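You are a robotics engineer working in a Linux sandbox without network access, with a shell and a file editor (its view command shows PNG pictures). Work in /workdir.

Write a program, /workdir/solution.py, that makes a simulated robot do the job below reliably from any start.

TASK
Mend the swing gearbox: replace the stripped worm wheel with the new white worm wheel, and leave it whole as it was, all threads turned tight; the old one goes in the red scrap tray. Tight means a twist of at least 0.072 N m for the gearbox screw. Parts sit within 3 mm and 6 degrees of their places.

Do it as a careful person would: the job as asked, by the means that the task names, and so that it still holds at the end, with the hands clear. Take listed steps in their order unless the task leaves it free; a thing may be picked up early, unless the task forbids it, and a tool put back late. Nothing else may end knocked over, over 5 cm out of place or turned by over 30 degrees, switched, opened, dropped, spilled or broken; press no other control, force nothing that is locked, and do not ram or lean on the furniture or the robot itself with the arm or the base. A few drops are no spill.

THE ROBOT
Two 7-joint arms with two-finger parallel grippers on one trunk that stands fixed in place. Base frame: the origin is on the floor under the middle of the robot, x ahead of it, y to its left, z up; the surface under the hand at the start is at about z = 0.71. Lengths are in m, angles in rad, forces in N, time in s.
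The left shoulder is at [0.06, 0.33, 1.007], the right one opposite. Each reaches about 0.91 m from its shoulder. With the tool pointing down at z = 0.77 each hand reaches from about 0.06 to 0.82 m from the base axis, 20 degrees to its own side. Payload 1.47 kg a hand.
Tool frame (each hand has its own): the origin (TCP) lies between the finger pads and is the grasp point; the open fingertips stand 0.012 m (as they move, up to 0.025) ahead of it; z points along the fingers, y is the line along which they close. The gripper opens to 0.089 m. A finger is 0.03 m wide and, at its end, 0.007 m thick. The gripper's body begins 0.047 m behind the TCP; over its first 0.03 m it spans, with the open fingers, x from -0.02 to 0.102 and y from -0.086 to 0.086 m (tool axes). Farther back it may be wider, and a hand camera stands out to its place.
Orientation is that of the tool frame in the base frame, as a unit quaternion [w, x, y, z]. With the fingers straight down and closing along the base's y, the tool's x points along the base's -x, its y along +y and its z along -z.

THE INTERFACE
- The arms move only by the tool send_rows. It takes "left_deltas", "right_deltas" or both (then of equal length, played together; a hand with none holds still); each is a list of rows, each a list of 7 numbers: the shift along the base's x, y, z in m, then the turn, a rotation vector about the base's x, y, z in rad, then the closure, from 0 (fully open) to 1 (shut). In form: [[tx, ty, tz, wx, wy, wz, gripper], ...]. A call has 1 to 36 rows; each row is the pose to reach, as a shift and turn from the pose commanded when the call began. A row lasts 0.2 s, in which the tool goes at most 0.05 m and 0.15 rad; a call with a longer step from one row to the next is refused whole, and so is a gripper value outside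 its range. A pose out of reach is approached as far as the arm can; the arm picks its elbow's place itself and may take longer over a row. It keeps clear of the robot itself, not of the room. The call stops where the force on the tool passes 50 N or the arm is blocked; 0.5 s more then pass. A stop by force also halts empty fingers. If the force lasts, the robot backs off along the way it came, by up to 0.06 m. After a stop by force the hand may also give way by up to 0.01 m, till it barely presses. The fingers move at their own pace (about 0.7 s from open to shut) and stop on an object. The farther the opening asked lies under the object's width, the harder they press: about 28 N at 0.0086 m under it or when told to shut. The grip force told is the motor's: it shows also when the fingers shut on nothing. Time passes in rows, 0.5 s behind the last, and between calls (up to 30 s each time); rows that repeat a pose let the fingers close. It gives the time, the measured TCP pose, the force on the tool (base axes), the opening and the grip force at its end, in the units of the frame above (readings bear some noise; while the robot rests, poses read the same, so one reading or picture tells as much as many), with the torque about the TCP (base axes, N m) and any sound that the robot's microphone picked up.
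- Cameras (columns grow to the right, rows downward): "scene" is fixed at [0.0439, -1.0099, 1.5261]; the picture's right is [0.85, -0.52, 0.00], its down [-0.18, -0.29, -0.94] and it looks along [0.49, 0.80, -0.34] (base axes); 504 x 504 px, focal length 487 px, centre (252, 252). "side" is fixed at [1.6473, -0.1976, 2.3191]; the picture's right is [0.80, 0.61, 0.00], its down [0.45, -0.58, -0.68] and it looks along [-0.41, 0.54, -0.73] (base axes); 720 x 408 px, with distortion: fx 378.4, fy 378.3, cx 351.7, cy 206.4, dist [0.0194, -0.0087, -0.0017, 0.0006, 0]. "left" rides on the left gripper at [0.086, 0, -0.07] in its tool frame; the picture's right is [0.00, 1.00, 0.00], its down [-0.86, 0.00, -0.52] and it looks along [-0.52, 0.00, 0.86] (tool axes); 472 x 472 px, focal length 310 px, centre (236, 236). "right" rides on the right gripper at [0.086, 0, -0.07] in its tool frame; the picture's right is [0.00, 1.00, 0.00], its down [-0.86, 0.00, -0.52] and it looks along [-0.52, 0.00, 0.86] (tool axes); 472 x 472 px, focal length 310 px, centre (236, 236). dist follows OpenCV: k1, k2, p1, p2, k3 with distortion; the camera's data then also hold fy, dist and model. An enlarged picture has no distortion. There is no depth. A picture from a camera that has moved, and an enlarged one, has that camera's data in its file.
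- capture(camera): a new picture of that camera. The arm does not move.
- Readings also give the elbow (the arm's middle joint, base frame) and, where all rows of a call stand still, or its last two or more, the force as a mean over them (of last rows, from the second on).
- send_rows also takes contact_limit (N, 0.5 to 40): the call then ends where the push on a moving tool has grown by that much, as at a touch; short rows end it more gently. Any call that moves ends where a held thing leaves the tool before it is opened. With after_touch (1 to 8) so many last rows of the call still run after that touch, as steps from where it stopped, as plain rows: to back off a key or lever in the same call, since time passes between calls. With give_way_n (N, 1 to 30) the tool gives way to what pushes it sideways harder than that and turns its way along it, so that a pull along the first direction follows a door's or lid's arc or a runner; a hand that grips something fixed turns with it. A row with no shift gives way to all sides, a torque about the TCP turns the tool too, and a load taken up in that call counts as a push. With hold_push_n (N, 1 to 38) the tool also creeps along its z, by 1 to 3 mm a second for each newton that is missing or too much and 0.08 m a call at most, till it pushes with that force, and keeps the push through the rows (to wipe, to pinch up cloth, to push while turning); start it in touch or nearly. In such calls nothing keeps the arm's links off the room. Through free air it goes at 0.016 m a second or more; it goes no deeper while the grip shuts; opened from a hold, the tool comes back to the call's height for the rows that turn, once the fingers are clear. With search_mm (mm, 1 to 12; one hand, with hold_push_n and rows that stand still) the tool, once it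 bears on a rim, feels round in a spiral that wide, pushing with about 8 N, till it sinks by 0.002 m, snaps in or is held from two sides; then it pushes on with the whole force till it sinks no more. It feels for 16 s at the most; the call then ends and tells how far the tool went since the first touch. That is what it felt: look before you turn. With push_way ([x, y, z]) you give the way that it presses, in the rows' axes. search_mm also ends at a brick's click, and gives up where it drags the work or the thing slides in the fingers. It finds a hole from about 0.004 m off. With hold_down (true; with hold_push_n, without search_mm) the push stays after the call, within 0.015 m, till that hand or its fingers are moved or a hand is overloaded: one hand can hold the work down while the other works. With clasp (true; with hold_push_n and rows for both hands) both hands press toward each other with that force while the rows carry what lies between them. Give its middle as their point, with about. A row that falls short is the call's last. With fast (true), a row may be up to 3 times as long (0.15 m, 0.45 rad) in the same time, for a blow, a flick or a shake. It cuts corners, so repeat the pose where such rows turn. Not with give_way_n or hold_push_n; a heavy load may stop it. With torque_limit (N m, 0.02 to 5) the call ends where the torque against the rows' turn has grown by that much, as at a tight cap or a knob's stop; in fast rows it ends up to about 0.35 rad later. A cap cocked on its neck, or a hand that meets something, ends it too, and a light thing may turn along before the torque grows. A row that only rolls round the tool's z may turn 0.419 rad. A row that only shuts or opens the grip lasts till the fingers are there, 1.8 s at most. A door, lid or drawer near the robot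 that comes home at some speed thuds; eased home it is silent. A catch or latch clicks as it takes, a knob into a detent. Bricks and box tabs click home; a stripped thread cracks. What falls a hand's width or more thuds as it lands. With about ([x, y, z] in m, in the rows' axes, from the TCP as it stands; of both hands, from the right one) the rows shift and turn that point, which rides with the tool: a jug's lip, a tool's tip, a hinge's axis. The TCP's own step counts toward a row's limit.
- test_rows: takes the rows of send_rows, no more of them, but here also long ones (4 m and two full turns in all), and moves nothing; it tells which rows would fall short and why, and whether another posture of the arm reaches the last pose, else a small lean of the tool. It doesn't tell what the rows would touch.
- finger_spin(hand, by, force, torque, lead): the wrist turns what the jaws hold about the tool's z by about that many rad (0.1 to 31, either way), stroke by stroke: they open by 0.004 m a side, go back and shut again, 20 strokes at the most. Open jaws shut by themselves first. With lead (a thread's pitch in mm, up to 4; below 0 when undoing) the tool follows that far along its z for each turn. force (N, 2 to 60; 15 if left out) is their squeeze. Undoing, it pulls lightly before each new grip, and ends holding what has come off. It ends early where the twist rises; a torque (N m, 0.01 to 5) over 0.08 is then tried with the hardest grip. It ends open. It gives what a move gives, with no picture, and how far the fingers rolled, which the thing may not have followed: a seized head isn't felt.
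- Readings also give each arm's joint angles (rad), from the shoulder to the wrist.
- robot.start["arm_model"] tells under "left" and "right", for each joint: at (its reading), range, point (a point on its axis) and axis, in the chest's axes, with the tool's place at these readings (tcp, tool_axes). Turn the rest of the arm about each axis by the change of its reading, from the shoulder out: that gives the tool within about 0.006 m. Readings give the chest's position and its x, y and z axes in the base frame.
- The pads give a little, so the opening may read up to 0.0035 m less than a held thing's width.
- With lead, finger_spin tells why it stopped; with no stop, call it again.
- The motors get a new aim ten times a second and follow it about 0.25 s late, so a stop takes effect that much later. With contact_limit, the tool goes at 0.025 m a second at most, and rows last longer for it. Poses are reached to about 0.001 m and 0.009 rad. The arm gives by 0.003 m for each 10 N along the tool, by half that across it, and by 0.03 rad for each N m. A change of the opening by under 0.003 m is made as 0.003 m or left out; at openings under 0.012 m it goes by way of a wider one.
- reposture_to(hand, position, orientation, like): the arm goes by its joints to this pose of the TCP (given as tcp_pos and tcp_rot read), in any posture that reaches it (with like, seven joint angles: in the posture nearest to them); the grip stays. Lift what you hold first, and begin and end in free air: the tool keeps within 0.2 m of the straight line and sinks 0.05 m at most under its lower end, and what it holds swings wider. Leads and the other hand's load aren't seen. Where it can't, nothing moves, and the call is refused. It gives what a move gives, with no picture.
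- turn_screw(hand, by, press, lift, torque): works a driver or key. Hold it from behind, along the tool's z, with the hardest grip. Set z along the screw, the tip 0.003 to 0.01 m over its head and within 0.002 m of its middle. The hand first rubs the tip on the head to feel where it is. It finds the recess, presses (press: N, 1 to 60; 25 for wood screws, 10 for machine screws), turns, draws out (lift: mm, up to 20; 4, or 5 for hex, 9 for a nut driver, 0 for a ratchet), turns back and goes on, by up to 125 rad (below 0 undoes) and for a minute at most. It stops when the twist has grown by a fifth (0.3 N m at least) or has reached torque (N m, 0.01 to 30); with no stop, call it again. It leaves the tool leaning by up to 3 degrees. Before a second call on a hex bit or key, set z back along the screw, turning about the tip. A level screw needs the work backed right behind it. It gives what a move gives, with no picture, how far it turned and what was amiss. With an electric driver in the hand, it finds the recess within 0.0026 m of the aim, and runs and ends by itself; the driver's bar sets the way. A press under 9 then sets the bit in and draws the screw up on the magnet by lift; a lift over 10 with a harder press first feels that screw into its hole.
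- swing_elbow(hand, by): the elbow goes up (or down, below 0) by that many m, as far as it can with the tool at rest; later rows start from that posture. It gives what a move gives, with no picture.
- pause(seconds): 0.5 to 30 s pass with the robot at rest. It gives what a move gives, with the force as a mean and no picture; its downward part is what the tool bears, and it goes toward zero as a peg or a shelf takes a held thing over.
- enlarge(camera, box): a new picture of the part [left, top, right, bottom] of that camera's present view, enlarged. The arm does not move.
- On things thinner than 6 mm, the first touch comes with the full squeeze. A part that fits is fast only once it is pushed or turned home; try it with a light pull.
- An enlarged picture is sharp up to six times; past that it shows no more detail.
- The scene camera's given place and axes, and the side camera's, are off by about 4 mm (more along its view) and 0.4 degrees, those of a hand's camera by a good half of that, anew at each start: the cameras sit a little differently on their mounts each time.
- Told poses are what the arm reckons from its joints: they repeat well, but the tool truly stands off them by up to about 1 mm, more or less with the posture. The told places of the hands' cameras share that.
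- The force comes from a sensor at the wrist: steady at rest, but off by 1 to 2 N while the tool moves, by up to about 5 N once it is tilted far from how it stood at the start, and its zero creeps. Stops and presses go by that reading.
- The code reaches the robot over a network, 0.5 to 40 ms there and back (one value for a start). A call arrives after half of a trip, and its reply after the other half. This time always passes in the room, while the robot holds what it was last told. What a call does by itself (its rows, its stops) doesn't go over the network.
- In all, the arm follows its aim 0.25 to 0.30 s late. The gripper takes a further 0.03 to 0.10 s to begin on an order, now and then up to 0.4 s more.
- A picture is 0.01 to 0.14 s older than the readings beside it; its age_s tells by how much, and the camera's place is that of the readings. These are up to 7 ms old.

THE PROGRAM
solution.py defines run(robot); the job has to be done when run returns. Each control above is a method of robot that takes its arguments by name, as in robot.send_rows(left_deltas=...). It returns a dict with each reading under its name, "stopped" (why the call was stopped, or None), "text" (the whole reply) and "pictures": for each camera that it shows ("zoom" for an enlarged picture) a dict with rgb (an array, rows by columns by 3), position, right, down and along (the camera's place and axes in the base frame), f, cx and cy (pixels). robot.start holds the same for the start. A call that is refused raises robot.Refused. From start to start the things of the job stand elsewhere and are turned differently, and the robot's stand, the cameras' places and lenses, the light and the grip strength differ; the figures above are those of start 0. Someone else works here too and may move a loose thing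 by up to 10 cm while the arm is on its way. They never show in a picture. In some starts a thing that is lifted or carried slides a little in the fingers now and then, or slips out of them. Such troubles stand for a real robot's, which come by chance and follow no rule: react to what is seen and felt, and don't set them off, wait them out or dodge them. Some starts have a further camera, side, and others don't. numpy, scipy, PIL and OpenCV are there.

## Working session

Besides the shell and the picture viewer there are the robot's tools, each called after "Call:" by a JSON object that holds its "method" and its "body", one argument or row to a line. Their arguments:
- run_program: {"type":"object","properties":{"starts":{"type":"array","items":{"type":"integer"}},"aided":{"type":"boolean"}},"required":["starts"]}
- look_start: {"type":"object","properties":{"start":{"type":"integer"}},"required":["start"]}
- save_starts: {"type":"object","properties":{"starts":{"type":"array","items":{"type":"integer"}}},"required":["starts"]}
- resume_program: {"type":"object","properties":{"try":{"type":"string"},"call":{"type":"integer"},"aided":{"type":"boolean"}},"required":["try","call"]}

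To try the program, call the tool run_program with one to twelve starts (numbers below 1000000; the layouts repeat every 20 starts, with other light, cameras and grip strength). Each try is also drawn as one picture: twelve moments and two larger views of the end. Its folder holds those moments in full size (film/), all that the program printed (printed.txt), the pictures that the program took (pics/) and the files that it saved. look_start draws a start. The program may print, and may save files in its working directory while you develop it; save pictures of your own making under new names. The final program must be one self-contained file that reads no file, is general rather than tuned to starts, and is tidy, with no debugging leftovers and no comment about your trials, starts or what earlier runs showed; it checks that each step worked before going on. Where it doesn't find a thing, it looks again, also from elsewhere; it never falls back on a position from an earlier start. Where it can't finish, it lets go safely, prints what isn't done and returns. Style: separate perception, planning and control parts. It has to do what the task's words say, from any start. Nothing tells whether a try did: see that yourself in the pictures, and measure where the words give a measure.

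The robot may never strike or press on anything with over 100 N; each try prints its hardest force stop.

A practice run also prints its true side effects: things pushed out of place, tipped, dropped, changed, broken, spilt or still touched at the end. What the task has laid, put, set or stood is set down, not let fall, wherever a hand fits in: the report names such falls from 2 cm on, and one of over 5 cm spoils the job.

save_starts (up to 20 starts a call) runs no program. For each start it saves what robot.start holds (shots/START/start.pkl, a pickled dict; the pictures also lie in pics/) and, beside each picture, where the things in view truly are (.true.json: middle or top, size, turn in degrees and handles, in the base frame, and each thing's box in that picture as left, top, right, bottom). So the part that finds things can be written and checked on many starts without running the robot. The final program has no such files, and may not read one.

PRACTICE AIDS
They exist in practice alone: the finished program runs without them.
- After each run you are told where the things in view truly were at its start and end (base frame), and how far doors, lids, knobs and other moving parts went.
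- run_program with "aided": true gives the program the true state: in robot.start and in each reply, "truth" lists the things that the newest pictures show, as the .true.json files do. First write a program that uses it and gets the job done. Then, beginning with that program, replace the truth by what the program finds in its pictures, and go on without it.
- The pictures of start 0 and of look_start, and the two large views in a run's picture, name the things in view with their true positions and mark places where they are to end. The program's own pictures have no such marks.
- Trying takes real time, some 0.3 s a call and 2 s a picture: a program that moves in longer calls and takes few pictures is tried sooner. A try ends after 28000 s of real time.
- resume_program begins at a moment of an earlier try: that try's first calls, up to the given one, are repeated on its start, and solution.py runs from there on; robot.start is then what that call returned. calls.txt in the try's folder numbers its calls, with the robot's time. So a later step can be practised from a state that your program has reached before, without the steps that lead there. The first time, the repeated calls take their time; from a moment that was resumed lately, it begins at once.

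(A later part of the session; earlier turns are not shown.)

```bash
cd /workdir && cat src/c_plan.py src/z_dev.py
```

```text
# ---------------------------------------------------------------------------------------------
# Planning
# ---------------------------------------------------------------------------------------------

ROLL_RANGE = 2.45
HALF_STROKE = 2.25
STROKE_RISE = PITCH * HALF_STROKE / np.pi
MOST_LEAN = np.radians(70)
HOVER = 0.08
CRUISE = TABLE + 0.2
TIP_CRUISE = SPINDLE_TOP + 0.012
LOOKOUT = TABLE + 0.32
RESTS = {"left": np.array([0.33, 0.45, 1.0]), "right": np.array([0.33, -0.42, 1.0])}
WORK_AREAS = {"left": np.array([0.55, 0.15]), "right": np.array([0.52, -0.17])}


def azimuth(side, xy):
    return bearing(np.asarray(xy)[:2] - SHOULDERS[side])


def stretch(side, xy):
    return np.linalg.norm(np.asarray(xy)[..., :2] - SHOULDERS[side], axis=-1)


def reach(z):
    """How far from its shoulder a hand that points down gets at a height."""
    return np.sqrt(0.715 ** 2 - (z - 0.746) ** 2)


def nearest_heading(side, xy, wish):
    """The heading nearest to a wish that the wrist can take at a place."""
    return azimuth(side, xy) + np.clip(wrap(wish - azimuth(side, xy)), -ROLL_RANGE, ROLL_RANGE)


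def within_reach(side, xy, z):
    """The place nearest to xy that the hand can take at a height."""
    distance = np.clip(stretch(side, xy), 0.28, reach(z) - 0.005)
    return at(SHOULDERS[side] + distance * unit(azimuth(side, xy)), z)


def lookouts(side, near):
    """High poses from which to search around a place, the most promising first."""
    ahead = azimuth(side, near)
    for shift, wish in (([0, 0], np.pi), ([0, 0], ahead + 1.3), ([0, 0], ahead - 1.3),
                        ([0, 0.15], np.pi), ([0, -0.15], np.pi), ([-0.12, 0], ahead)):
        place = within_reach(side, near + shift + 0.04 * unit(wish), LOOKOUT)
        yield place, nearest_heading(side, place, wish)


def surroundings(xy, distance, rings=1):
    """A place, and then rings of places around it that lie about a distance apart."""
    return [xy] + [xy + ring * distance * unit(k * np.pi / 3 / ring)
                   for ring in range(1, rings + 1) for k in range(6 * ring)]


def square_heading(gearbox, wish):
    """The heading nearest to a wish that is square to the cover's edges."""
    return wish + wrap(4 * (gearbox.axis - wish)) / 4


def work_heading(gearbox):
    """A square heading with the camera on the side away from the shoulder."""
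    return square_heading(gearbox, azimuth("right", gearbox.centre) + 0.75)


def screw_heading(gearbox, screw):
    """A heading at which both fingers pass by the cover's boss on their way to a screw."""
    ahead = azimuth("right", gearbox.holes[screw])
    return ahead + wrap(2 * (bearing(gearbox.holes[screw] - gearbox.centre) - ahead)) / 2


def cover_heading(gearbox, cover):
    """A heading square to the loose cover's edges that suits the wrist there and on the gearbox."""
    fits = work_heading(gearbox) - gearbox.axis + np.array([0, -1, 1, 2]) * np.pi / 2
    return next(cover.axis + fit for fit in fits
                if all(abs(wrap(pose.axis + fit - azimuth("right", pose.centre))) < ROLL_RANGE - 0.1
                       for pose in (gearbox, cover)))


def inspection_place(side, centre, heading, z):
    """Where the hand stands for its camera to look almost straight down on a place at a height."""
    return within_reach(side, centre - 0.048 * unit(heading), max(z + 0.138, CRUISE - 0.03))


def board_axes(driver):
    """The directions along the driver as it lies on its board, and across to the board's back."""
    aside = unit(driver.direction + np.pi / 2)
    return np.array([unit(driver.direction), aside * np.sign(aside[0])])


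def motor_distance(gearbox, places):
    """How far places lie from the line that runs from the spindle to the motor's far end."""
    offset = places - gearbox.centre
    along = np.clip(offset @ unit(gearbox.axis), 0, 0.11)
    return np.linalg.norm(offset - along[..., None] * unit(gearbox.axis), axis=-1)


def board_distance(driver, places):
    offset = (places - driver.butt) @ board_axes(driver).T - [0.105, 0.048]
    return np.linalg.norm((np.abs(offset) - [0.115, 0.08]).clip(0), axis=-1)


def floors_at(xy, gearbox, cradle):
    """The heights on which a thing can lie at a place: the bench, and the board or the motor's foot."""
    raised = board_distance(cradle, xy) < 0.02 or motor_distance(gearbox, xy) < 0.08
    return (TABLE, BOARD_TOP) if raised else (TABLE,)


def free_spots(grid, clutter_map, gearbox, driver, taken, room, sides):
    """Bare spots of the bench in front of the work and in reach of the sides, those near the gearbox first.

    taken lists (place, room) for the spots that are in use.
    """
    size = 2 * int((room + 0.025) / grid.step) + 1
    cost = grid.distances(gearbox.centre) + 2 * cv2.blur(np.float32(clutter_map), (size, size))
    ahead = grid.places[..., 0] - driver.butt[0]
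    allowed = (ahead > -0.22) & (ahead < 0.04) & (grid.places[..., 0] > 0.22)
    allowed &= (motor_distance(gearbox, grid.places) > 0.135) & (board_distance(driver, grid.places) > room + 0.015)
    allowed &= motor_distance(gearbox, grid.places + 0.1 * unit(work_heading(gearbox))) > 0.07
    for side in sides:
        forward, distance = grid.places[..., 0] - SHOULDERS[side][0], stretch(side, grid.places)
        allowed &= (distance > 0.3) & (distance < 0.66) & (forward > 0.45 * distance)
    for place, other_room in taken:
        allowed &= grid.distances(place) > room + other_room + 0.035
    if not allowed.any():
        raise Unfinished("there is no room on the bench to put a part down")
    return grid.places[allowed][np.argsort(cost[allowed])]


def obstacles(gearbox, cradle, tops):
    """The gearbox, the motor, the screwdriver, the easel and the parts with these tops, as (x, y, z, radius)."""
    balls = [[*gearbox.centre, z, radius] for z, radius in ((TABLE + 0.025, 0.04), (TABLE + 0.08, 0.014), (SPINDLE_TOP, 0.012))]
    balls += [[*(gearbox.centre + along * unit(gearbox.axis)), TABLE + 0.055, 0.045] for along in (0.09, 0.12)]
    balls += [[*(cradle.butt + along * unit(cradle.direction)), DRIVER_AXIS, 0.017] for along in (0.02, 0.08)]
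    balls += [[easel(cradle) + 0.1, gearbox.centre[1] + aside, TABLE + 0.08, 0.1] for aside in np.arange(-0.1, 0.3, 0.05)]
    return np.array(balls + [[*(top - 0.015 * UP), 0.02] for top in tops])


def hand_room(place, heading, lean, balls):
    """How widely the hand in a pose keeps clear of some balls."""
    centres = ((balls[:, :3] - place) @ tool_axes(heading, lean))[:, None]
    outside = np.maximum(HAND_BOXES[:, 0] - centres, centres - HAND_BOXES[:, 1]).clip(0)
    return np.min(np.linalg.norm(outside, axis=2) - balls[:, 3:])


@dataclass
class Pinch:
    """A grip from above on a fallen part; twist is the heading's angle from where the part's top points."""
    place: np.ndarray
    heading: float
    width: float
    twist: float


def pinches(side, part, lying, balls):
    """The grips that the wrist can take on a fallen part; first those that keep clear of some balls.

    Without twist the part's foot end juts from the fingers' edge, and leaning the hand stands it up.
    """
    shape, found = part.shape, []
    jut = (FINGER_WIDTH - shape.thickness) / 2 - 0.0025
    z = lying.middle[2] + FINGERTIP - min(0.006, shape.extent(lying.tilt) - 0.0005)
    for twist in (0, np.pi, np.pi / 2, -np.pi / 2):
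        heading = nearest_heading(side, lying.middle, lying.direction + twist)
        across = unit(heading + np.pi / 2)
        angle = np.arccos(lying.axes[:2, 2] @ across)
        before, beyond = shape.extent(angle), shape.extent(np.pi - angle)
        place = lying.middle[:2] + jut * np.cos(twist) * unit(heading) + (beyond - before) / 2 * across
        if abs(wrap(heading - lying.direction - twist)) < 0.15:
            found.append(Pinch(at(place, z), heading, before + beyond, twist if 0 < lying.tilt < 3 else 0))
    return sorted(found, key=lambda pinch: -min(0, hand_room(pinch.place, pinch.heading, np.zeros(3), balls)))


def leaning(point, held, heading, angle):
    """The pose that brings a held point (tool axes) to a place, with the fingers raised toward the heading."""
    lean = lean_towards(heading + np.pi, angle)
    return point - tool_axes(heading, lean) @ held, heading, lean


def leaning_ways(points, held, angle, balls):
    """(point, heading) pairs at which the right hand has room to lean by an angle."""
    for point in points:
        for heading in azimuth("right", point) + np.array([1.3, 0.9, 1.7, 0.5, 2.1, 0, -0.5, -1.0]):
            if all(hand_room(*leaning(point + rise * UP, held, heading, lean), balls) > 0.004
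                   for rise, lean in ((0, angle), (0.03, angle / 2), (0.03, 0))):
                yield point, heading


@dataclass
class HoldDown:
    """A way for the left hand to press on the cover from one side, with its fingers shut."""
    side: float
    heading: float
    lean: np.ndarray
    press: np.ndarray

    def backed_off(self, outward, upward):
        return self.press + at(outward * unit(self.side), upward)


def hold_downs(gearbox):
    """Ways to hold the gearbox down that pass by the motor's body, the handiest first."""
    for offset in np.radians([35, 50, 25, 70, 90, -55, -70, 110, -90]):
        side = gearbox.axis % (2 * np.pi) + offset
        lean = lean_towards(side, np.radians(60))
        for roll in (np.pi / 2, -np.pi / 2):
            heading = nearest_heading("left", gearbox.centre, side + roll)
            fingertip = at(gearbox.centre + 0.028 * unit(side), PLATE_TOP + 0.006)
            if abs(wrap(heading - side - roll)) < 0.2:
                yield HoldDown(side, heading, lean, fingertip - FINGERTIP * tool_axes(heading, lean)[:, 2])


def driver_pose(tip_goal, tip, heading):
    """The place and the lean that bring the driver's tip (tool axes) to a goal, upright if in reach."""
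    short = stretch("right", tip_goal) - (reach(tip_goal[2] + tip[2]) - 0.003)
    lean = lean_towards(azimuth("right", tip_goal) + np.pi, max(0, short) / 0.43)
    return tip_goal - tool_axes(heading, lean) @ tip, lean


def handle_pose(driver, along=0.022, reverse=False):
    """The place and the heading at which the right hand grips the lying driver by its handle."""
    place = at(driver.butt + along * unit(driver.direction), DRIVER_AXIS + 0.013)
    return place, nearest_heading("right", place, driver.direction + np.pi * reverse)


def is_reversed(driver):
    """Whether the wrist can only take the lying driver with the camera toward its butt."""
    return abs(wrap(driver.direction - azimuth("right", driver.butt))) > ROLL_RANGE - 0.2


def board_spot(driver):
    """A bare place on the board, behind the driver's cradle."""
    return driver.butt + [0.1, 0.035] @ board_axes(driver)


def rack_place(driver):
    """Where on the board the middle of the screw rack is to be expected."""
    return driver.butt + [0.152, 0.093] @ board_axes(driver)


def easel(driver):
    """How far ahead the leaflet's easel begins, behind the board."""
    return driver.butt[0] + 0.195


def handover_place(driver):
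    """Where the driver's neck is while it passes from hand to hand: well within the bench's edges."""
    return at([min(driver.butt[0] - 0.02, 0.52), driver.butt[1] + 0.08], TABLE + 0.29)


def crosswise_pose(neck):
    """The place and the lean at which the right hand holds the driver upright by its side."""
    lean = np.array([np.pi / 2 - DRIVER_SLOPE, 0, 0])
    return neck + 0.068 * UP + turn(lean) @ (0.0125 * UP), lean



# ------------------------------- development tail -------------------------------
import pickle, traceback, sys, time
RESUME=None      # (run folder, step index)
SLIP_STOP=False
STOP_AFTER=None  # last step index to do
np.set_printoptions(precision=4, suppress=True, linewidth=200)
def _stack(depth):
    f=sys._getframe(depth); names=[]; part=None
    while f:
        n=f.f_code.co_name
        if f.f_code.co_filename==_stack.__code__.co_filename and n not in('run','call','follow','move','look','<lambda>','<listcomp>','<genexpr>','_run','wrapped','tried','attempt','d_tried','d_attempt'): names.append(n)
        if part is None and isinstance(f.f_locals.get('part'),Part): part=f.f_locals['part'].name
        f=f.f_back
    return '>'.join(names[::-1])+(f'[{part}]' if part else '')
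class Logged:
    SKIP=('time_s','left_','right_','chest','right joints','left joints','head pan')
    def __init__(s,robot):
        s.r=robot; s.start=robot.start; s.Refused=robot.Refused; s.f=open('log.txt','w'); s.n=0; s.known={}; s.where=''; s.truth=None; s.job=None; s.screws=None
    def note(s,*a): print('##',*a,file=s.f,flush=True)
    def watch(s,truth):
        for t in truth or []:
            if 'centre' in t and 'yaw' in t and t['name']!='gearbox screw':
                o=s.known.get(t['name'])
                if o is None or np.linalg.norm(np.array(o['centre'])-t['centre'])>0.0025 or abs(o.get('tilt',0)-t.get('tilt',0))>1 or abs(o['yaw']-t['yaw'])>2:
                    s.note('truth',t['name'],t['centre'],t.get('yaw'),t.get('tilt')); s.known[t['name']]=t
        sc=sorted((t['centre'],t['tilt']) for t in truth or [] if t['name']=='gearbox screw')
        if sc and sc!=s.screws: s.note('truth screws',*[f"{c} {t}" for c,t in sc]); s.screws=sc
    def __getattr__(s,name):
        fn=getattr(s.r,name)
        def call(**kw):
            w=_stack(1)
            if w!=s.where: print('>>',w,file=s.f); s.where=w
            try: d=fn(**kw)
            except s.Refused as e: s.n+=1; print(s.n,'REFUSED',name,e,file=s.f,flush=True); raise
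            s.n+=1
            side='left' if ('left_deltas' in kw or kw.get('hand')=='left' or kw.get('camera')=='left') else 'right'
            ex=' | '.join(l for l in d.get('text','').split('\n') if not l.startswith(s.SKIP) and not l.startswith('stops so far')).replace("the force on the tool changed by as much as was asked; the commanded pose now lies on the row's line, as far along as the tool got",'touch')
            opts={k:(len(v) if k.endswith('deltas') else v) for k,v in kw.items() if k not in('hand','camera','position','orientation','like')}
            if side+'_tcp_pos' in d:
                q=d[side+'_tcp_rot']; h=bearing(Rotation.from_quat([*q[1:],q[0]]).as_matrix()[:,0]); J=d[side+'_joint angles']
                print(s.n,f"{d['time_s']:.0f}",name[:5],side[0],*d[side+'_tcp_pos'],f'h{h:.3f}','F',*d[side+'_ft_force'],'Tz',d[side+'_torque'][2],'o',d[side+'_opening'],'J',round(J[0],1),round(J[4],1),round(J[6],2),' '.join(f"{k.replace('left_deltas','n').replace('right_deltas','n')}={v}" for k,v in opts.items()),ex[:400],file=s.f,flush=True)
            else: print(s.n,name,side[0],ex[:300] if name=='test_rows' else '',file=s.f,flush=True)
            if name in('capture','enlarge'):
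                arm=getattr(s.job,side); s.truth=d.get('truth')
                for p in d['pictures'].values():
                    q={k:v for k,v in p.items() if k!='rgb'}
                    q['position']=q['position']-arm.level*UP
                    q.update(truth=d.get('truth'),label=w,side=side,tcp=arm.place,axes=arm.axes,opening=arm.opening,gains=arm.camera.gains,mount=arm.camera.mount)
                    pickle.dump(q,open(f'p{s.n:03d}.pkl','wb')); cv2.imwrite(f'p{s.n:03d}.png',p['rgb'][:,:,::-1])
                s.watch(d.get('truth'))
            return d
        return call
def _names(robot):
    n={k:v for k,v in globals().items() if isinstance(v,Part) or (isinstance(v,type) and v.__module__==Job.__module__)}
    n.update(robot=robot,Refused=robot.Refused); return n
def _save(job,robot,path):
    ids={id(v):k for k,v in _names(robot).items()}
    class P(pickle.Pickler):
        def persistent_id(s,o): return ids.get(id(o))
    for a in (job.left,job.right): a.reply={k:v for k,v in a.reply.items() if k not in('pictures',)}
    P(open(path,'wb')).dump((robot.n,job))
def _load(robot,path):
    names=_names(robot)
    class U(pickle.Unpickler):
        def persistent_load(s,k): return names[k]
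    return U(open(path,'rb')).load()
def experiment(job,robot): return False
def run(robot):
    robot=Logged(robot); robot.watch(robot.start.get('truth')); G=globals()
    def spy(owner,name,extra=None):
        fn=owner[name] if isinstance(owner,dict) else getattr(owner,name)
        def wrapped(*a,**k):
            r=fn(*a,**k); robot.note(name,str(extra(a,r) if extra else r).replace('array','').replace('np.float64','').replace('\n','').replace('  ',' ')[:260]); return r
        if isinstance(owner,dict): owner[name]=wrapped
        else: setattr(owner,name,wrapped)
    for n in ('find_part','find_tray','find_driver','find_tip','crossing','find_edge','find_lying','find_oddments'): spy(G,n)
    spy(G,'find_pattern',lambda a,r: f"{r.centre} {r.axis:.4f} sc {r.scores.round(2)} off {(1000*np.linalg.norm(r.places-r.holes,axis=1)).round(1)}")
    spy(Screws,'spin',lambda a,r: (a[1:],{k:round(1000*v,1) for k,v in a[0].scout.lifts.items()}))
    spy(Arm,'feel_top'); spy(Screwdriver,'measure_tip',lambda a,r:a[0].tip); spy(Arm,'bear',lambda a,r:a[0].force-a[0].unloaded); spy(Screwdriver,'tighten'); spy(Camera,'calibrate',lambda a,r:(r,a[0].mount)); spy(Arm,'feel_down',lambda a,r:(r,round(1000*(a[0].place[2]-a[1]),1)))
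    def d_tried(self,action):
        try: action()
        except self.troubles as trouble:
            robot.where0=robot.where; robot.note('TROUBLE',trouble); print(f'call {robot.n} {robot.where}: {trouble}')
            for arm in (self.right,self.left): arm.look()
            if isinstance(trouble,Slipped) and SLIP_STOP and (self.fitter.carried or self.screws.carried is not None or 'tighten' not in robot.where0):
                _save(self,robot,'state99.pkl'); robot.note('STEP',99,'after call',robot.n)
                arm=self.left if 'left hand' in str(trouble) else self.right
                arm.stay(5); xy=arm.place[:2].copy()
                (self.right if arm is self.left else self.left).rest()
                for place,heading in list(lookouts(arm.side,xy))[:3]: arm.travel(place,heading); arm.look()
                raise Exception('slip stop')
            return False
        return True
    Job.tried=d_tried
    first=0
    if RESUME:
        first=RESUME[1]; robot.n,job=_load(robot,f'/workdir/runs/{RESUME[0]}/state{first}.pkl')
    else: job=Job(robot)
    robot.job=job
    for a in (job.left,job.right):
        if np.ndim(a.unloaded)==0: a.unloaded=a.force; a.hang=0.034
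    if not hasattr(job.scout,'cradle'): job.scout.cradle=job.driver.__dict__.get('cradle') or job.scout.driver; job.driver.tip=DRIVER_REACH*UP
    if not hasattr(job,'gleaner'):
        job.gleaner=job.fitter.gleaner=job.screws.gleaner=Gleaner(job.scout)
        for st in job.scout.loose.values(): st.fallen=not st.gauged
    if RESUME and RESUME[1]==99: job.let_go()
    if RESUME and len(RESUME)>2: first=RESUME[2]
    attempt=Job.attempt; count=[first]
    def d_attempt(self,step):
        robot.note('STEP',count[0],'after call',robot.n); _save(self,robot,f'state{count[0]}.pkl'); count[0]+=1
        return attempt(self,step)
    Job.attempt=d_attempt
    try:
        if not experiment(job,robot): job.run(job.steps()[first:None if STOP_AFTER is None else STOP_AFTER+1])
    except Exception as e: robot.note('CRASH',traceback.format_exc()); print('CRASH',repr(e),robot.n,robot.where)
    print('calls',robot.n,'cpu %.0f'%time.process_time())
```

```bash
cd /workdir && cat src/b_sight.py; cat tmp/x6.py; cat tools/lg.py tools/ev.py
```

```text
# ---------------------------------------------------------------------------------------------
# Perception
# ---------------------------------------------------------------------------------------------

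class Camera:
    """What is learnt about one camera: its colour gains, and its mounting error in its own axes."""

    def __init__(self, picture):
        pixels = picture["rgb"].reshape(-1, 3).astype(float)
        pixels = pixels[(pixels[:, 1] > 35) & (pixels.max(axis=1) < 245)]
        grey = np.median(pixels / pixels[:, 1:2], axis=0) * np.median(pixels[:, 1])
        self.gains = np.float32(0.35 / grey)
        self.mount = np.zeros(6)
        self.focal, self.middle = picture["f"], picture["cx"]

    def box_around(self, point, radius):
        """The square of the picture that shows a ball around a point given in the tool's axes."""
        seen = CAMERA_AXES @ (point - CAMERA_PLACE)
        half = int(np.clip(self.focal * radius / seen[2], 40, self.middle))
        column, row = np.clip(self.middle + self.focal * seen[:2] / seen[2], half, 2 * self.middle - half)
        return [int(column) - half, int(row) - half, int(column) + half, int(row) + half]

    def view(self, picture):
        return View(picture, self.gains, self.mount)

    def calibrate(self, sightings):
        """Fit the mounting error to (view, pattern) pairs of the seated screws; tells whether they agree."""
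        def misfit(guess):
            mount, true_places = guess[:6], laid_out(SCREW_LAYOUT, guess[6:8], guess[8])
            errors = [mount[:3] / [0.002, 0.002, 0.0045], mount[3:] / 0.004]
            for view, pattern in sightings:
                mended = View(view.picture, self.gains, mount)
                for seen, true in zip(pattern.places[pattern.visible], true_places[pattern.visible]):
                    errors.append((mended.ground(view.pixel(at(seen, HEAD_TOP)), HEAD_TOP) - true) / 0.0003)
            return np.concatenate(errors)

        first = sightings[0][1]
        fit = least_squares(misfit, [*self.mount, *first.centre, first.axis], x_scale=0.001)
        if fit.cost < 30:
            self.mount = fit.x[:6]
        return fit.cost < 30


class View:
    """A picture together with the place and the axes of the camera that took it."""

    def __init__(self, picture, gains, mount):
        told = np.array([picture["right"], picture["down"], picture["along"]]).T
        self.picture, self.gains = picture, gains
        self.image = picture["rgb"].astype(np.float32) * gains
        self.eye = np.array(picture["position"]) + told @ mount[:3]
        self.axes = told @ turn(mount[3:])
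        self.focal = picture["f"]
        self.middle = np.array([picture["cx"], picture["cy"]]) - 0.5

    def pixel(self, points):
        seen = (points - self.eye) @ self.axes
        return self.middle + self.focal * seen[..., :2] / np.maximum(seen[..., 2:], 1e-6)

    def ray(self, pixel):
        return self.axes @ np.append((np.asarray(pixel) - self.middle) / self.focal, 1)

    def ground(self, pixel, z):
        ray = self.ray(pixel)
        return (self.eye + ray * (z - self.eye[2]) / ray[2])[:2]

    def grain(self, point):
        """The size of one pixel at a point."""
        return length(point - self.eye) / self.focal

    def from_above(self, grid, z):
        """The picture laid on a level plane, and which cells of the grid it covers."""
        levels = np.full((grid.count, grid.count), z)
        pixels = self.pixel(np.dstack([grid.places, levels])).astype(np.float32)
        image = cv2.remap(self.image, pixels, None, cv2.INTER_LINEAR, borderMode=cv2.BORDER_REPLICATE)
        return image, ((pixels >= 0) & (pixels <= np.array(self.image.shape[1::-1]) - 1)).all(axis=2)


class Grid:
    """A square of cells around a centre; rows run along x and columns along y."""

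    def __init__(self, centre, half, step):
        self.centre, self.step = np.asarray(centre)[:2], step
        self.count = 2 * int(half / step) + 1
        self.corner = self.centre - step * (self.count // 2)
        self.places = self.corner + step * np.moveaxis(np.indices((self.count, self.count)), 0, -1)

    def cell(self, xy):
        cell = np.rint((xy - self.corner) / self.step).astype(int).clip(0, self.count - 1)
        return cell[..., 0], cell[..., 1]

    def distances(self, xy):
        return np.linalg.norm(self.places - xy, axis=2)

    def peak(self, scores, near, within):
        """The best place within a distance of a point, and its score."""
        allowed = np.where(self.distances(near) <= within, scores, -np.inf)
        cell = np.unravel_index(np.argmax(allowed), allowed.shape)
        return self.places[cell], float(allowed[cell])

    def peaks(self, scores, near, within, count, apart):
        """The best places, one after the other, that lie some way apart."""
        for _ in range(count):
            xy, score = self.peak(scores, near, within)
            yield xy, score
            scores = np.where(self.distances(xy) < apart, 0, scores)


def blur(image, sigma):
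    return cv2.GaussianBlur(np.float32(image), (0, 0), sigma)


def correlate(field, kernel):
    """The real part of the correlation of a complex field with a complex kernel."""
    return sum(cv2.filter2D(np.float32(take(field)), -1, np.float32(take(kernel)),
                            borderType=cv2.BORDER_CONSTANT) for take in (np.real, np.imag))


def colour_mask(image, colour):
    """Which pixels of a balanced image have a colour."""
    red, green, blue = np.moveaxis(blur(image, 1), -1, 0)
    warmth = (red - blue) / (red + blue + 0.03)
    redness = (red - green) / (red + green + 0.03)
    return {
        "white": (np.abs(warmth) < 0.18) & (green > 0.48),
        "grey": np.abs(warmth) < 0.14,
        "yellow": (warmth > 0.14) & (redness < 0.6 * warmth),
        "red": (redness > 0.25) & (redness > 0.8 * warmth),
        "blue": warmth < -0.17,
    }[colour]


def tinted(view, image, part):
    """Which pixels of an image from a view have a part's colour, or are too bright to tell."""
    return colour_mask(image, part.colour) | (image[..., 0] > 250 * view.gains[0])


def edge_field(view, grid, z):
    """The slopes of the picture on a level plane, scaled so that a clear edge is above 1 in any light."""
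    image, covered = view.from_above(grid, z)
    along_x, along_y = np.gradient(blur(image, 1.2), axis=(0, 1))
    slope = (along_x + 1j * along_y) * covered[..., None]
    energy = np.mean(np.abs(slope) ** 2, axis=2)
    contrast = blur(energy, 2.5) + 3 * np.median(energy[covered] if covered.any() else 0) + 2e-6
    return slope / np.sqrt(contrast)[..., None]


def rim_scores(view, grid, rims, top):
    """For each cell, how well the picture's edges follow the rims of a thing that stands there."""
    away = bearing(grid.centre - view.eye[:2])
    total = 0
    for rim in rims:
        slope = edge_field(view, grid, top - rim.drop)
        cells = rim.radius / grid.step
        rows, columns = np.mgrid[-int(cells) - 3:int(cells) + 4, -int(cells) - 3:int(cells) + 4]
        angle = np.arctan2(columns, rows)
        ring = np.exp(-(np.hypot(rows, columns) - cells) ** 2) * (rim.arc * np.cos(angle - away) >= 0)
        ring /= ring.sum()
        if rim.shade == EITHER:
            total += correlate(np.mean(slope ** 2, axis=2), ring * np.exp(2j * angle))
        else:
            total += correlate(np.mean(slope * np.abs(slope), axis=2), -rim.shade * ring * np.exp(1j * angle))
    return total / len(rims)


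def find_part(view, part, near, within, count=1, by_colour=True):
    """The likeliest places of an upright part's top around a point, as (place, score) pairs."""
    grid = Grid(near, within + part.width / 2 + 0.003, max(0.8 * view.grain(near), 0.00018))
    scores = rim_scores(view, grid, part.rims, near[2])
    if by_colour:
        image = view.from_above(grid, near[2])[0]
        scores = scores * np.minimum(1, 1.6 * blur(tinted(view, image, part), part.width / 4 / grid.step))
    return [(at(xy, near[2]), score) for xy, score in grid.peaks(scores, near[:2], within, count, part.width)]


@dataclass
class Lying:
    """A part as it has come to rest: its middle, its axis's tilt, and where its top end points."""
    middle: np.ndarray
    tilt: float
    direction: float
    score: float = 0.0

    @property
    def axes(self):
        return turn(self.direction * UP) @ turn([0, self.tilt, 0])


def find_oddments(view, part, near, within, count):
    """The places where something of a part's size and colour stands out most from the ground around it."""
    grid, z = Grid(near, within, 0.001), TABLE + part.shape.width / 2
    size = part.shape.width / grid.step
    image, covered = view.from_above(grid, z)
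    shades = np.uint8(np.clip(150 * np.sqrt(image), 0, 255))
    contrast = np.linalg.norm(shades - np.float32(cv2.medianBlur(shades, 2 * int(1.5 * size) + 1)), axis=2)
    odd = np.minimum(1, contrast / 40) * tinted(view, image, part) * covered
    scores = (blur(odd, size / 3) - 1.7 * blur(odd, size)) * (1 - grid.distances(grid.centre) / 3 / within)
    return [at(xy, z) for xy, _ in grid.peaks(scores, grid.centre, within, count, part.height)]


def outline(view, part, lying, step):
    """The edge that a lying part shows on the level plane through its middle, as a kernel."""
    around = np.linspace(0, 2 * np.pi, 24, endpoint=False)
    circles = np.array([np.c_[radius * unit(around).T, 0 * around + height] for height, radius in part.shape.outline])
    rays = lying.middle + circles @ lying.axes.T - view.eye
    cells = (view.eye + rays * (lying.middle[2] - view.eye[2]) / rays[..., 2:] - lying.middle)[..., 1::-1] / step
    half = int(np.abs(cells).max()) + 4
    mask = np.zeros((6 * half + 3,) * 2, np.uint8)
    for ends in zip(cells, cells[1:]):
        cv2.fillConvexPoly(mask, cv2.convexHull(np.int32(3 * (np.vstack(ends) + half) + 1.5)), 1)
    along_x, along_y = np.gradient(blur(mask, 1.5)[1::3, 1::3])
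    slope = along_x + 1j * along_y
    return slope ** 2 / np.sum(np.abs(slope) ** 2)


def find_lying(views, part, near, within, floors, turns=36):
    """The way of lying around a place that best fits a part's outline in all the views."""
    step = max(part.shape.width / 40, *(0.8 * view.grain(near) for view in views))
    grid = Grid(near, within + part.height, step)
    fields = {}

    def fit(guess):
        z = guess.middle[2]
        if z not in fields:
            fields[z] = [np.mean(edge_field(view, grid, z) ** 2, axis=2) for view in views]
        scores = sum(correlate(field, outline(view, part, guess, step)) for view, field in zip(views, fields[z]))
        xy, score = grid.peak(scores / len(views), near[:2], within)
        return Lying(at(xy, z), guess.tilt, guess.direction, score)

    def best(guesses):
        return max(map(fit, guesses), key=lambda lying: lying.score)

    rough = best(Lying(at(near, floor + part.shape.extent(tilt)), tilt, 2 * np.pi * k / turns)
                 for floor in floors for tilt in part.shape.tilts for k in range(turns if 0 < tilt < 3 else 1))
    return best(Lying(rough.middle, rough.tilt, rough.direction + aside) for aside in np.linspace(-4, 4, 7) / turns)


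def crossing(sightings):
    """The point nearest to the lines of sight, given as (view, a point on the line) pairs."""
    across = [np.eye(3) - np.outer(point - view.eye, point - view.eye) / length(point - view.eye) ** 2
              for view, point in sightings]
    return np.linalg.solve(sum(across), sum(a @ view.eye for a, (view, _) in zip(across, sightings)))


def laid_out(layout, centre, axis):
    return centre + layout @ np.array([unit(axis), unit(axis + np.pi / 2)])


@dataclass
class Pattern:
    """Three screws or screw holes: the pose that fits them, and where and how well each is seen.

    The gearbox's centre is its spindle, and its axis points from there to the motor.
    """
    centre: np.ndarray
    axis: float
    holes: np.ndarray
    places: np.ndarray
    scores: np.ndarray

    @property
    def visible(self):
        return self.scores > 0.6

    @property
    def count(self):
        return int(np.sum(self.visible))


def find_pattern(view, layout, marks, near, within, axis=None):
    """A layout of three marks, each given as (rims, height), around a place and turned about like axis."""
    grid = Grid(near, within + 0.052, max(0.8 * view.grain(at(near, marks[0][1])), 0.00025))
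    play = 0.0008 + grid.step
    levels = {mark: rim_scores(view, grid, *mark) for mark in set(marks)}
    scores = [levels[mark] for mark in marks]
    window = np.ones((2 * int(play / grid.step) + 1,) * 2)
    spread = np.array([cv2.dilate(np.sqrt(level.clip(0, 1)), window) for level in scores])
    centres = Grid(near, within, play).places.reshape(-1, 1, 2)
    swing = np.clip(within / 0.04, 0.3, 0.7)
    angles = np.arange(-np.pi, np.pi, 0.02) if axis is None else axis + np.arange(-swing, swing, 0.02)
    fits = np.array([spread[(range(3), *grid.cell(laid_out(layout, centres, angle)))].sum(axis=1)
                     for angle in angles])
    best_angle, best_centre = np.unravel_index(np.argmax(fits), fits.shape)
    guesses = laid_out(layout, centres[best_centre], angles[best_angle])
    places, peaks = map(np.array, zip(*(grid.peak(level, guess, 2 * play) for level, guess in zip(scores, guesses))))
    weights = 2000 * peaks.clip(0.05, 1)[:, None] ** 2
    pose = least_squares(lambda p: ((laid_out(layout, p[:2], p[2]) - places) * weights).ravel(),
                         [*centres[best_centre, 0], angles[best_angle]], loss="soft_l1").x
    return Pattern(pose[:2], pose[2], laid_out(layout, pose[:2], pose[2]), places, peaks)


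def find_edge(view, centre, distance, facing):
    """The direction in which a level straight edge, a distance from a centre, truly faces, or None."""
    along, across = np.meshgrid(np.arange(-0.02, 0.02, 0.0005), np.arange(-0.003, 0.003, 0.0001))
    middle = centre + at(distance * unit(facing), 0)
    angles, steps = facing + np.arange(-0.15, 0.15, 0.002), []
    for angle in angles:
        band = middle + across[..., None] * at(unit(angle), 0) + along[..., None] * at(unit(angle + np.pi / 2), 0)
        profile = cv2.remap(view.image, np.float32(view.pixel(band)), None, cv2.INTER_LINEAR).mean(axis=(1, 2))
        steps.append(np.sum(np.diff(profile) ** 2))
    return angles[np.argmax(steps)] if max(steps) > 2 * np.median(steps) else None


def patches(view, grid, z, colour, smallest, largest):
    """The places (n by 2) of each patch of a colour whose area lies between two bounds."""
    image, covered = view.from_above(grid, z)
    mask = np.uint8(colour_mask(image, colour) & covered)
    count, labels = cv2.connectedComponents(cv2.morphologyEx(mask, cv2.MORPH_CLOSE, np.ones((7, 7))))
    areas = np.bincount(labels.ravel()) * grid.step ** 2
    return [grid.places[labels == k] for k in range(1, count) if smallest < areas[k] < largest]


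def find_tray(view, near, within):
    """The middle of the red tray, or None."""
    for patch in patches(view, Grid(near, within + 0.08, 0.0015), TABLE + 0.02, "red", 0.007, 0.02):
        middle, sides, _ = cv2.minAreaRect(np.float32(patch))
        if 0.095 < min(sides) and max(sides) < 0.135:
            return np.array(middle)
    return None


@dataclass
class Driver:
    """The screwdriver as it lies: the end of its handle, and the direction to its tip."""
    butt: np.ndarray
    direction: float

    def lies_like(self, other):
        return length(self.butt - other.butt) < 0.009 and abs(wrap(self.direction - other.direction)) < 0.07


def find_driver(view, near, within):
    """The screwdriver, known by the two blue ends of its handle, or None."""
    blue = patches(view, Grid(near, within + 0.1, 0.0007), DRIVER_AXIS + 0.004, "blue", 1.5e-4, 1e-3)
    for neck in blue:
        for cap in blue:
            span = neck.mean(axis=0) - cap.mean(axis=0)
            if not 0.068 < length(span) < 0.092:
                continue
            axes = np.array([unit(bearing(span)), unit(bearing(span) + np.pi / 2)])
            (neck_low, neck_high), (cap_low, cap_high) = (
                np.percentile(patch @ axes.T, [1, 99], axis=0) for patch in (neck, cap))
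            if neck_high[0] - neck_low[0] > cap_high[0] - cap_low[0]:
                butt = np.array([cap_low[0], (cap_low[1] + cap_high[1]) / 2]) @ axes
                return Driver(butt, bearing((neck_low + neck_high) / 2 @ axes - butt))
    return None


def find_tip(view, near):
    """The pixel of the driver's tip, or None: where its shaft, rising from the picture's foot, ends."""
    half = round(SHAFT_RADIUS / view.grain(near))
    downward, across = np.abs(np.gradient(np.log(blur(view.image.mean(axis=2), 1.5) + 0.03)))
    sides = np.sqrt(np.roll(across, half, axis=1) * np.roll(across, -half, axis=1))
    stretch = cv2.blur(sides, (1, 2 * half + 1))
    ending = np.roll(stretch, -half, axis=0) - np.roll(stretch, half, axis=0)
    scores = np.sqrt(ending.clip(0) * cv2.blur(downward, (2 * half - 1, 1)))
    rows, columns = np.indices(scores.shape)
    expected = view.pixel(near)
    scores[np.hypot(columns - expected[0], rows - expected[1]) > 4 * half] = 0
    row, column = np.unravel_index(np.argmax(scores), scores.shape)
    return np.array([column, row]) if scores[row, column] > 0.012 else None


def clutter(view, grid):
    """For each cell, 1 where the bench shows colour or edges, 0 where it is bare, between if unseen."""
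    image, covered = view.from_above(grid, TABLE)
    edges = np.hypot(*np.gradient(np.log(blur(image.mean(axis=2), 0.7) + 0.05))) > 0.08
    return np.where(covered, edges | ~colour_mask(image, "grey"), 0.15)

NAMES={'knob':'cream pull knob','cover':'black gearbox cover','collar':'brass clutch collar','stripped wheel':'stripped worm wheel','white wheel':'white worm wheel','screw':'gearbox screw'}
def tip_over(job,robot,part,angle,turnby):
    """Test helper: lay a part down on its side with the leaning hand, then pretend it slipped nearby."""
    arm,scout,gl=job.right,job.scout,job.gleaner
    job.fitter.fetch(arm,part); job.fitter.carried=None; gl.carried=(arm,part)
    gl.middle=np.array([0,0,arm.hang-part.shape.extent(0)])
    spots=scout.spots_for(part,{o:s.top[:2] for o,s in scout.loose.items()})
    xy,heading=gl.lean_way([at(s,TABLE+0.01) for s in spots[::25]],angle)
    gl.lay(xy,heading,angle); scout.lose(part,xy+[0.03,0.03]); arm.rest()
def experiment(job,robot):
    job.run(job.steps()[:9])
    for part in (NEW_WHEEL,KNOB,COLLAR):
        if job.tried(lambda: tip_over(job,robot,part,np.radians(75),0)):
            robot.note('TIPPED',part.name)
            ok=job.attempt(lambda: (job.fitter.fetch(job.right,part),job.fitter.park()))
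            print(part.name,'recovered' if ok else 'LOST',robot.n,[(t['centre'],t['tilt']) for t in robot.truth if t['name']==NAMES[part.name]])
        else: job.let_go()
    job.run(job.steps()[9:15])
    for k in (0,2):
        def lose():
            g=job.screws.sight(k); job.screws.pluck(k,at(g.holes[k],HEAD_TOP+THREAD),screw_heading(g,k))
            xy=job.scout.spots[COLLAR if k else COVER]
            job.right.travel(at(xy,TABLE+0.05),azimuth('right',xy)+k); job.right.move(job.right.aim+[0.004,0,0],gap=0.03); job.screws.lose(k,xy)
        job.tried(lose); job.let_go()
        ok=job.attempt(lambda: job.screws.put_in(k)); print('screw',k,ok,robot.n)
    job.run(job.steps()[15:])
    return True
import sys,re
# lg.py run first last : compact log view
run=sys.argv[1]; a=int(sys.argv[2]); b=int(sys.argv[3]); w=int(sys.argv[4]) if len(sys.argv)>4 else 170
n=0
for l in open(f'/workdir/runs/{run}/log.txt'):
    l=l.rstrip()
    m=re.match(r'(\d+) ',l)
    if m: n=int(m.group(1))
    if a<=n<=b and not re.match(r'\d+ (enlarge|capture)',l):
        l=l.replace('send_ ','').replace('contact_limit','cl').replace('out of reach, approached as far as the arm can','OOR'); l=re.sub(r'stops so far: \d+( \| )?','',l); l=re.sub(r'head pan[^|]*','',l)
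        print(l[:w])
import sys,re
# ev.py run [first last w]: notes and unusual events only
a=int(sys.argv[2]) if len(sys.argv)>2 else 0; b=int(sys.argv[3]) if len(sys.argv)>3 else 9999; w=int(sys.argv[4]) if len(sys.argv)>4 else 150
n=0;t=0;where=''
for l in open(f'/workdir/runs/{sys.argv[1]}/log.txt'):
    l=l.rstrip(); m=re.match(r'(\d+) (\d+)?',l)
    if m: n=int(m.group(1)); t=m.group(2) or t
    if l.startswith('>>'): where=l[3:].replace('traced>','')
    if not a<=n<=b: continue
    l=l.replace('send_ ','').replace('contact_limit','cl').replace('out of reach, approached as far as the arm can','OOR'); l=re.sub(r'stops so far: \d+( \| )?','',l)
    if l.startswith('##'):
        if not re.search('nest|cutters|leaflet|wire|cloth|rotor|gear scrap',l): print(n,t,'' if 'truth' in l else where[-28:],l[2:w])
    elif re.search(r'OOR|heard|leant|left the tool|blocked|turn_|passed|search',l) and m: print(l[:w+60])
```

```bash
cd /workdir && ls runs | tail -12; for r in 171 177 178 172; do echo == $r; head -12 runs/037_start$r/printed.txt | cut -c1-220; done
```

```text
034_start166
034_start167
034_start168
034_start169
035_start132
036_start143
037_start171
037_start172
037_start177
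037_start178
037_start181
037_start183
== 171
The gearbox is mended.
call 258 experiment>tip_over>fetch>pick_up>grasp>grip>stay[white wheel]: the fingers did not find the white wheel
call 284 experiment>tip_over>lay>lean_over[knob]: the right arm stopped in row 3 (right hand): the arm was blocked (hand on something outside); the commanded pose is now the measured one
call 331 experiment>tip_over>lay>withdraw>rise[collar]: the right arm does not reach [ 0.262 -0.121  0.91 ]
call 339 experiment>let_go>rest>rise[collar]: the right arm does not reach [ 0.262 -0.121  0.91 ]
call 342 experiment>let_go>rest>rise[collar]: the right arm does not reach [ 0.262 -0.121  0.91 ]
call 345 experiment>mount>fetch>pick_up>stand_up>locate_fallen>travel[white wheel]: the right arm does not reach [0.215 0.016 0.892]
call 353 experiment>let_go>rest>rise[collar]: the right arm does not reach [ 0.262 -0.121  0.91 ]
call 356 experiment>let_go>rest>rise[collar]: the right arm does not reach [ 0.262 -0.121  0.91 ]
call 359 experiment>mount>fetch>pick_up>stand_up>locate_fallen>travel[white wheel]: the right arm does not reach [0.215 0.016 0.892]
call 367 experiment>let_go>rest>rise[collar]: the right arm does not reach [ 0.262 -0.121  0.91 ]
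call 370 experiment>let_go>rest>rise[collar]: the right arm does not reach [ 0.262 -0.121  0.91 ]
== 177
call 104 experiment>take_out>pluck>grip>stay: a screw does not come out of its hole
call 133 experiment>take_out>undo>spin>sight>inspect>sight_gearbox>sight: a screw is not in its hole
call 209 experiment>take_out>pluck>grip>stay: a screw does not come out of its hole
call 245 experiment>take_out>pluck>grip>stay: a screw does not come out of its hole
call 281 experiment>take_out>pluck>grip>stay: a screw does not come out of its hole
The gearbox is mended.
call 479 experiment>tip_over>lay>withdraw>rise[white wheel]: the right arm does not reach [0.357 0.208 0.91 ]
call 487 experiment>let_go>rest>rise[white wheel]: the right arm does not reach [0.357 0.208 0.91 ]
call 490 experiment>let_go>rest>rise[white wheel]: the right arm does not reach [0.358 0.208 0.91 ]
call 493 experiment>tip_over>fetch>pick_up>locate>hover>travel[knob]: the right arm does not reach [ 0.513 -0.13   0.816]
call 501 experiment>let_go>rest>rise[knob]: the right arm does not reach [0.358 0.208 0.91 ]
call 504 experiment>let_go>rest>rise[knob]: the right arm does not reach [0.358 0.208 0.91 ]
== 178
call 247 experiment>scrap>fetch>pick_up>grasp>grip>stay[stripped wheel]: the fingers did not find the stripped wheel
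The gearbox is mended.
call 312 experiment>tip_over>lay>withdraw>rise[white wheel]: the right arm does not reach [0.34  0.226 0.91 ]
call 320 experiment>let_go>rest>rise[white wheel]: the right arm does not reach [0.34  0.226 0.91 ]
call 323 experiment>let_go>rest>rise[white wheel]: the right arm does not reach [0.34  0.226 0.91 ]
call 326 experiment>tip_over>fetch>pick_up>locate>hover>travel[knob]: the right arm does not reach [0.37  0.161 0.816]
call 334 experiment>let_go>rest>rise[knob]: the right arm does not reach [0.34  0.226 0.91 ]
call 337 experiment>let_go>rest>rise[knob]: the right arm does not reach [0.34  0.226 0.91 ]
call 340 experiment>tip_over>fetch>pick_up>locate>hover>travel[collar]: the right arm does not reach [0.31  0.112 0.8  ]
call 348 experiment>let_go>rest>rise[collar]: the right arm does not reach [0.34  0.226 0.91 ]
call 351 experiment>let_go>rest>rise[collar]: the right arm does not reach [0.34  0.226 0.91 ]
call 354 experiment>mount>fetch>pick_up>stand_up>locate_fallen>travel[white wheel]: the right arm does not reach [0.361 0.226 0.892]
== 172
call 95 experiment>take_out>undo>spin>sight>inspect>sight_gearbox>sight: a screw is not in its hole
call 145 experiment>take_out>retrieve>lean_over>travel: what the right hand held has slipped from it
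call 196 experiment>take_out>retrieve>seize_fallen>locate_fallen>search_fallen>search>recognise[screw]: the screw is not to be seen from close by
call 248 experiment>take_out>retrieve>seize_fallen>locate_fallen>search_fallen>search>recognise[screw]: the screw is not to be seen from close by
call 300 experiment>take_out>retrieve>seize_fallen>locate_fallen>search_fallen>search>recognise[screw]: the screw is not to be seen from close by
call 352 experiment>take_out>retrieve>seize_fallen>locate_fallen>search_fallen>search>recognise[screw]: the screw is not to be seen from close by
Not done: take out screw 1; take out screw 2; take out screw 3; lift off the cover; take out the collar; take out the stripped wheel and put it in the tray.
call 504 experiment>fetch>pick_up>stand_up>turn_over>lay>withdraw>rise[white wheel]: the white wheel does not stand up
call 627 experiment>fetch>pick_up>stand_up>turn_over>lay>withdraw>rise[white wheel]: the white wheel does not stand up
call 749 experiment>fetch>pick_up>stand_up>turn_over>lay>withdraw>rise[white wheel]: the white wheel does not stand up
call 871 experiment>fetch>pick_up>stand_up>turn_over>lay>withdraw>rise[white wheel]: the white wheel does not stand up
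call 993 experiment>fetch>pick_up>stand_up>turn_over>lay>withdraw>rise[white wheel]: the white wheel does not stand up
```

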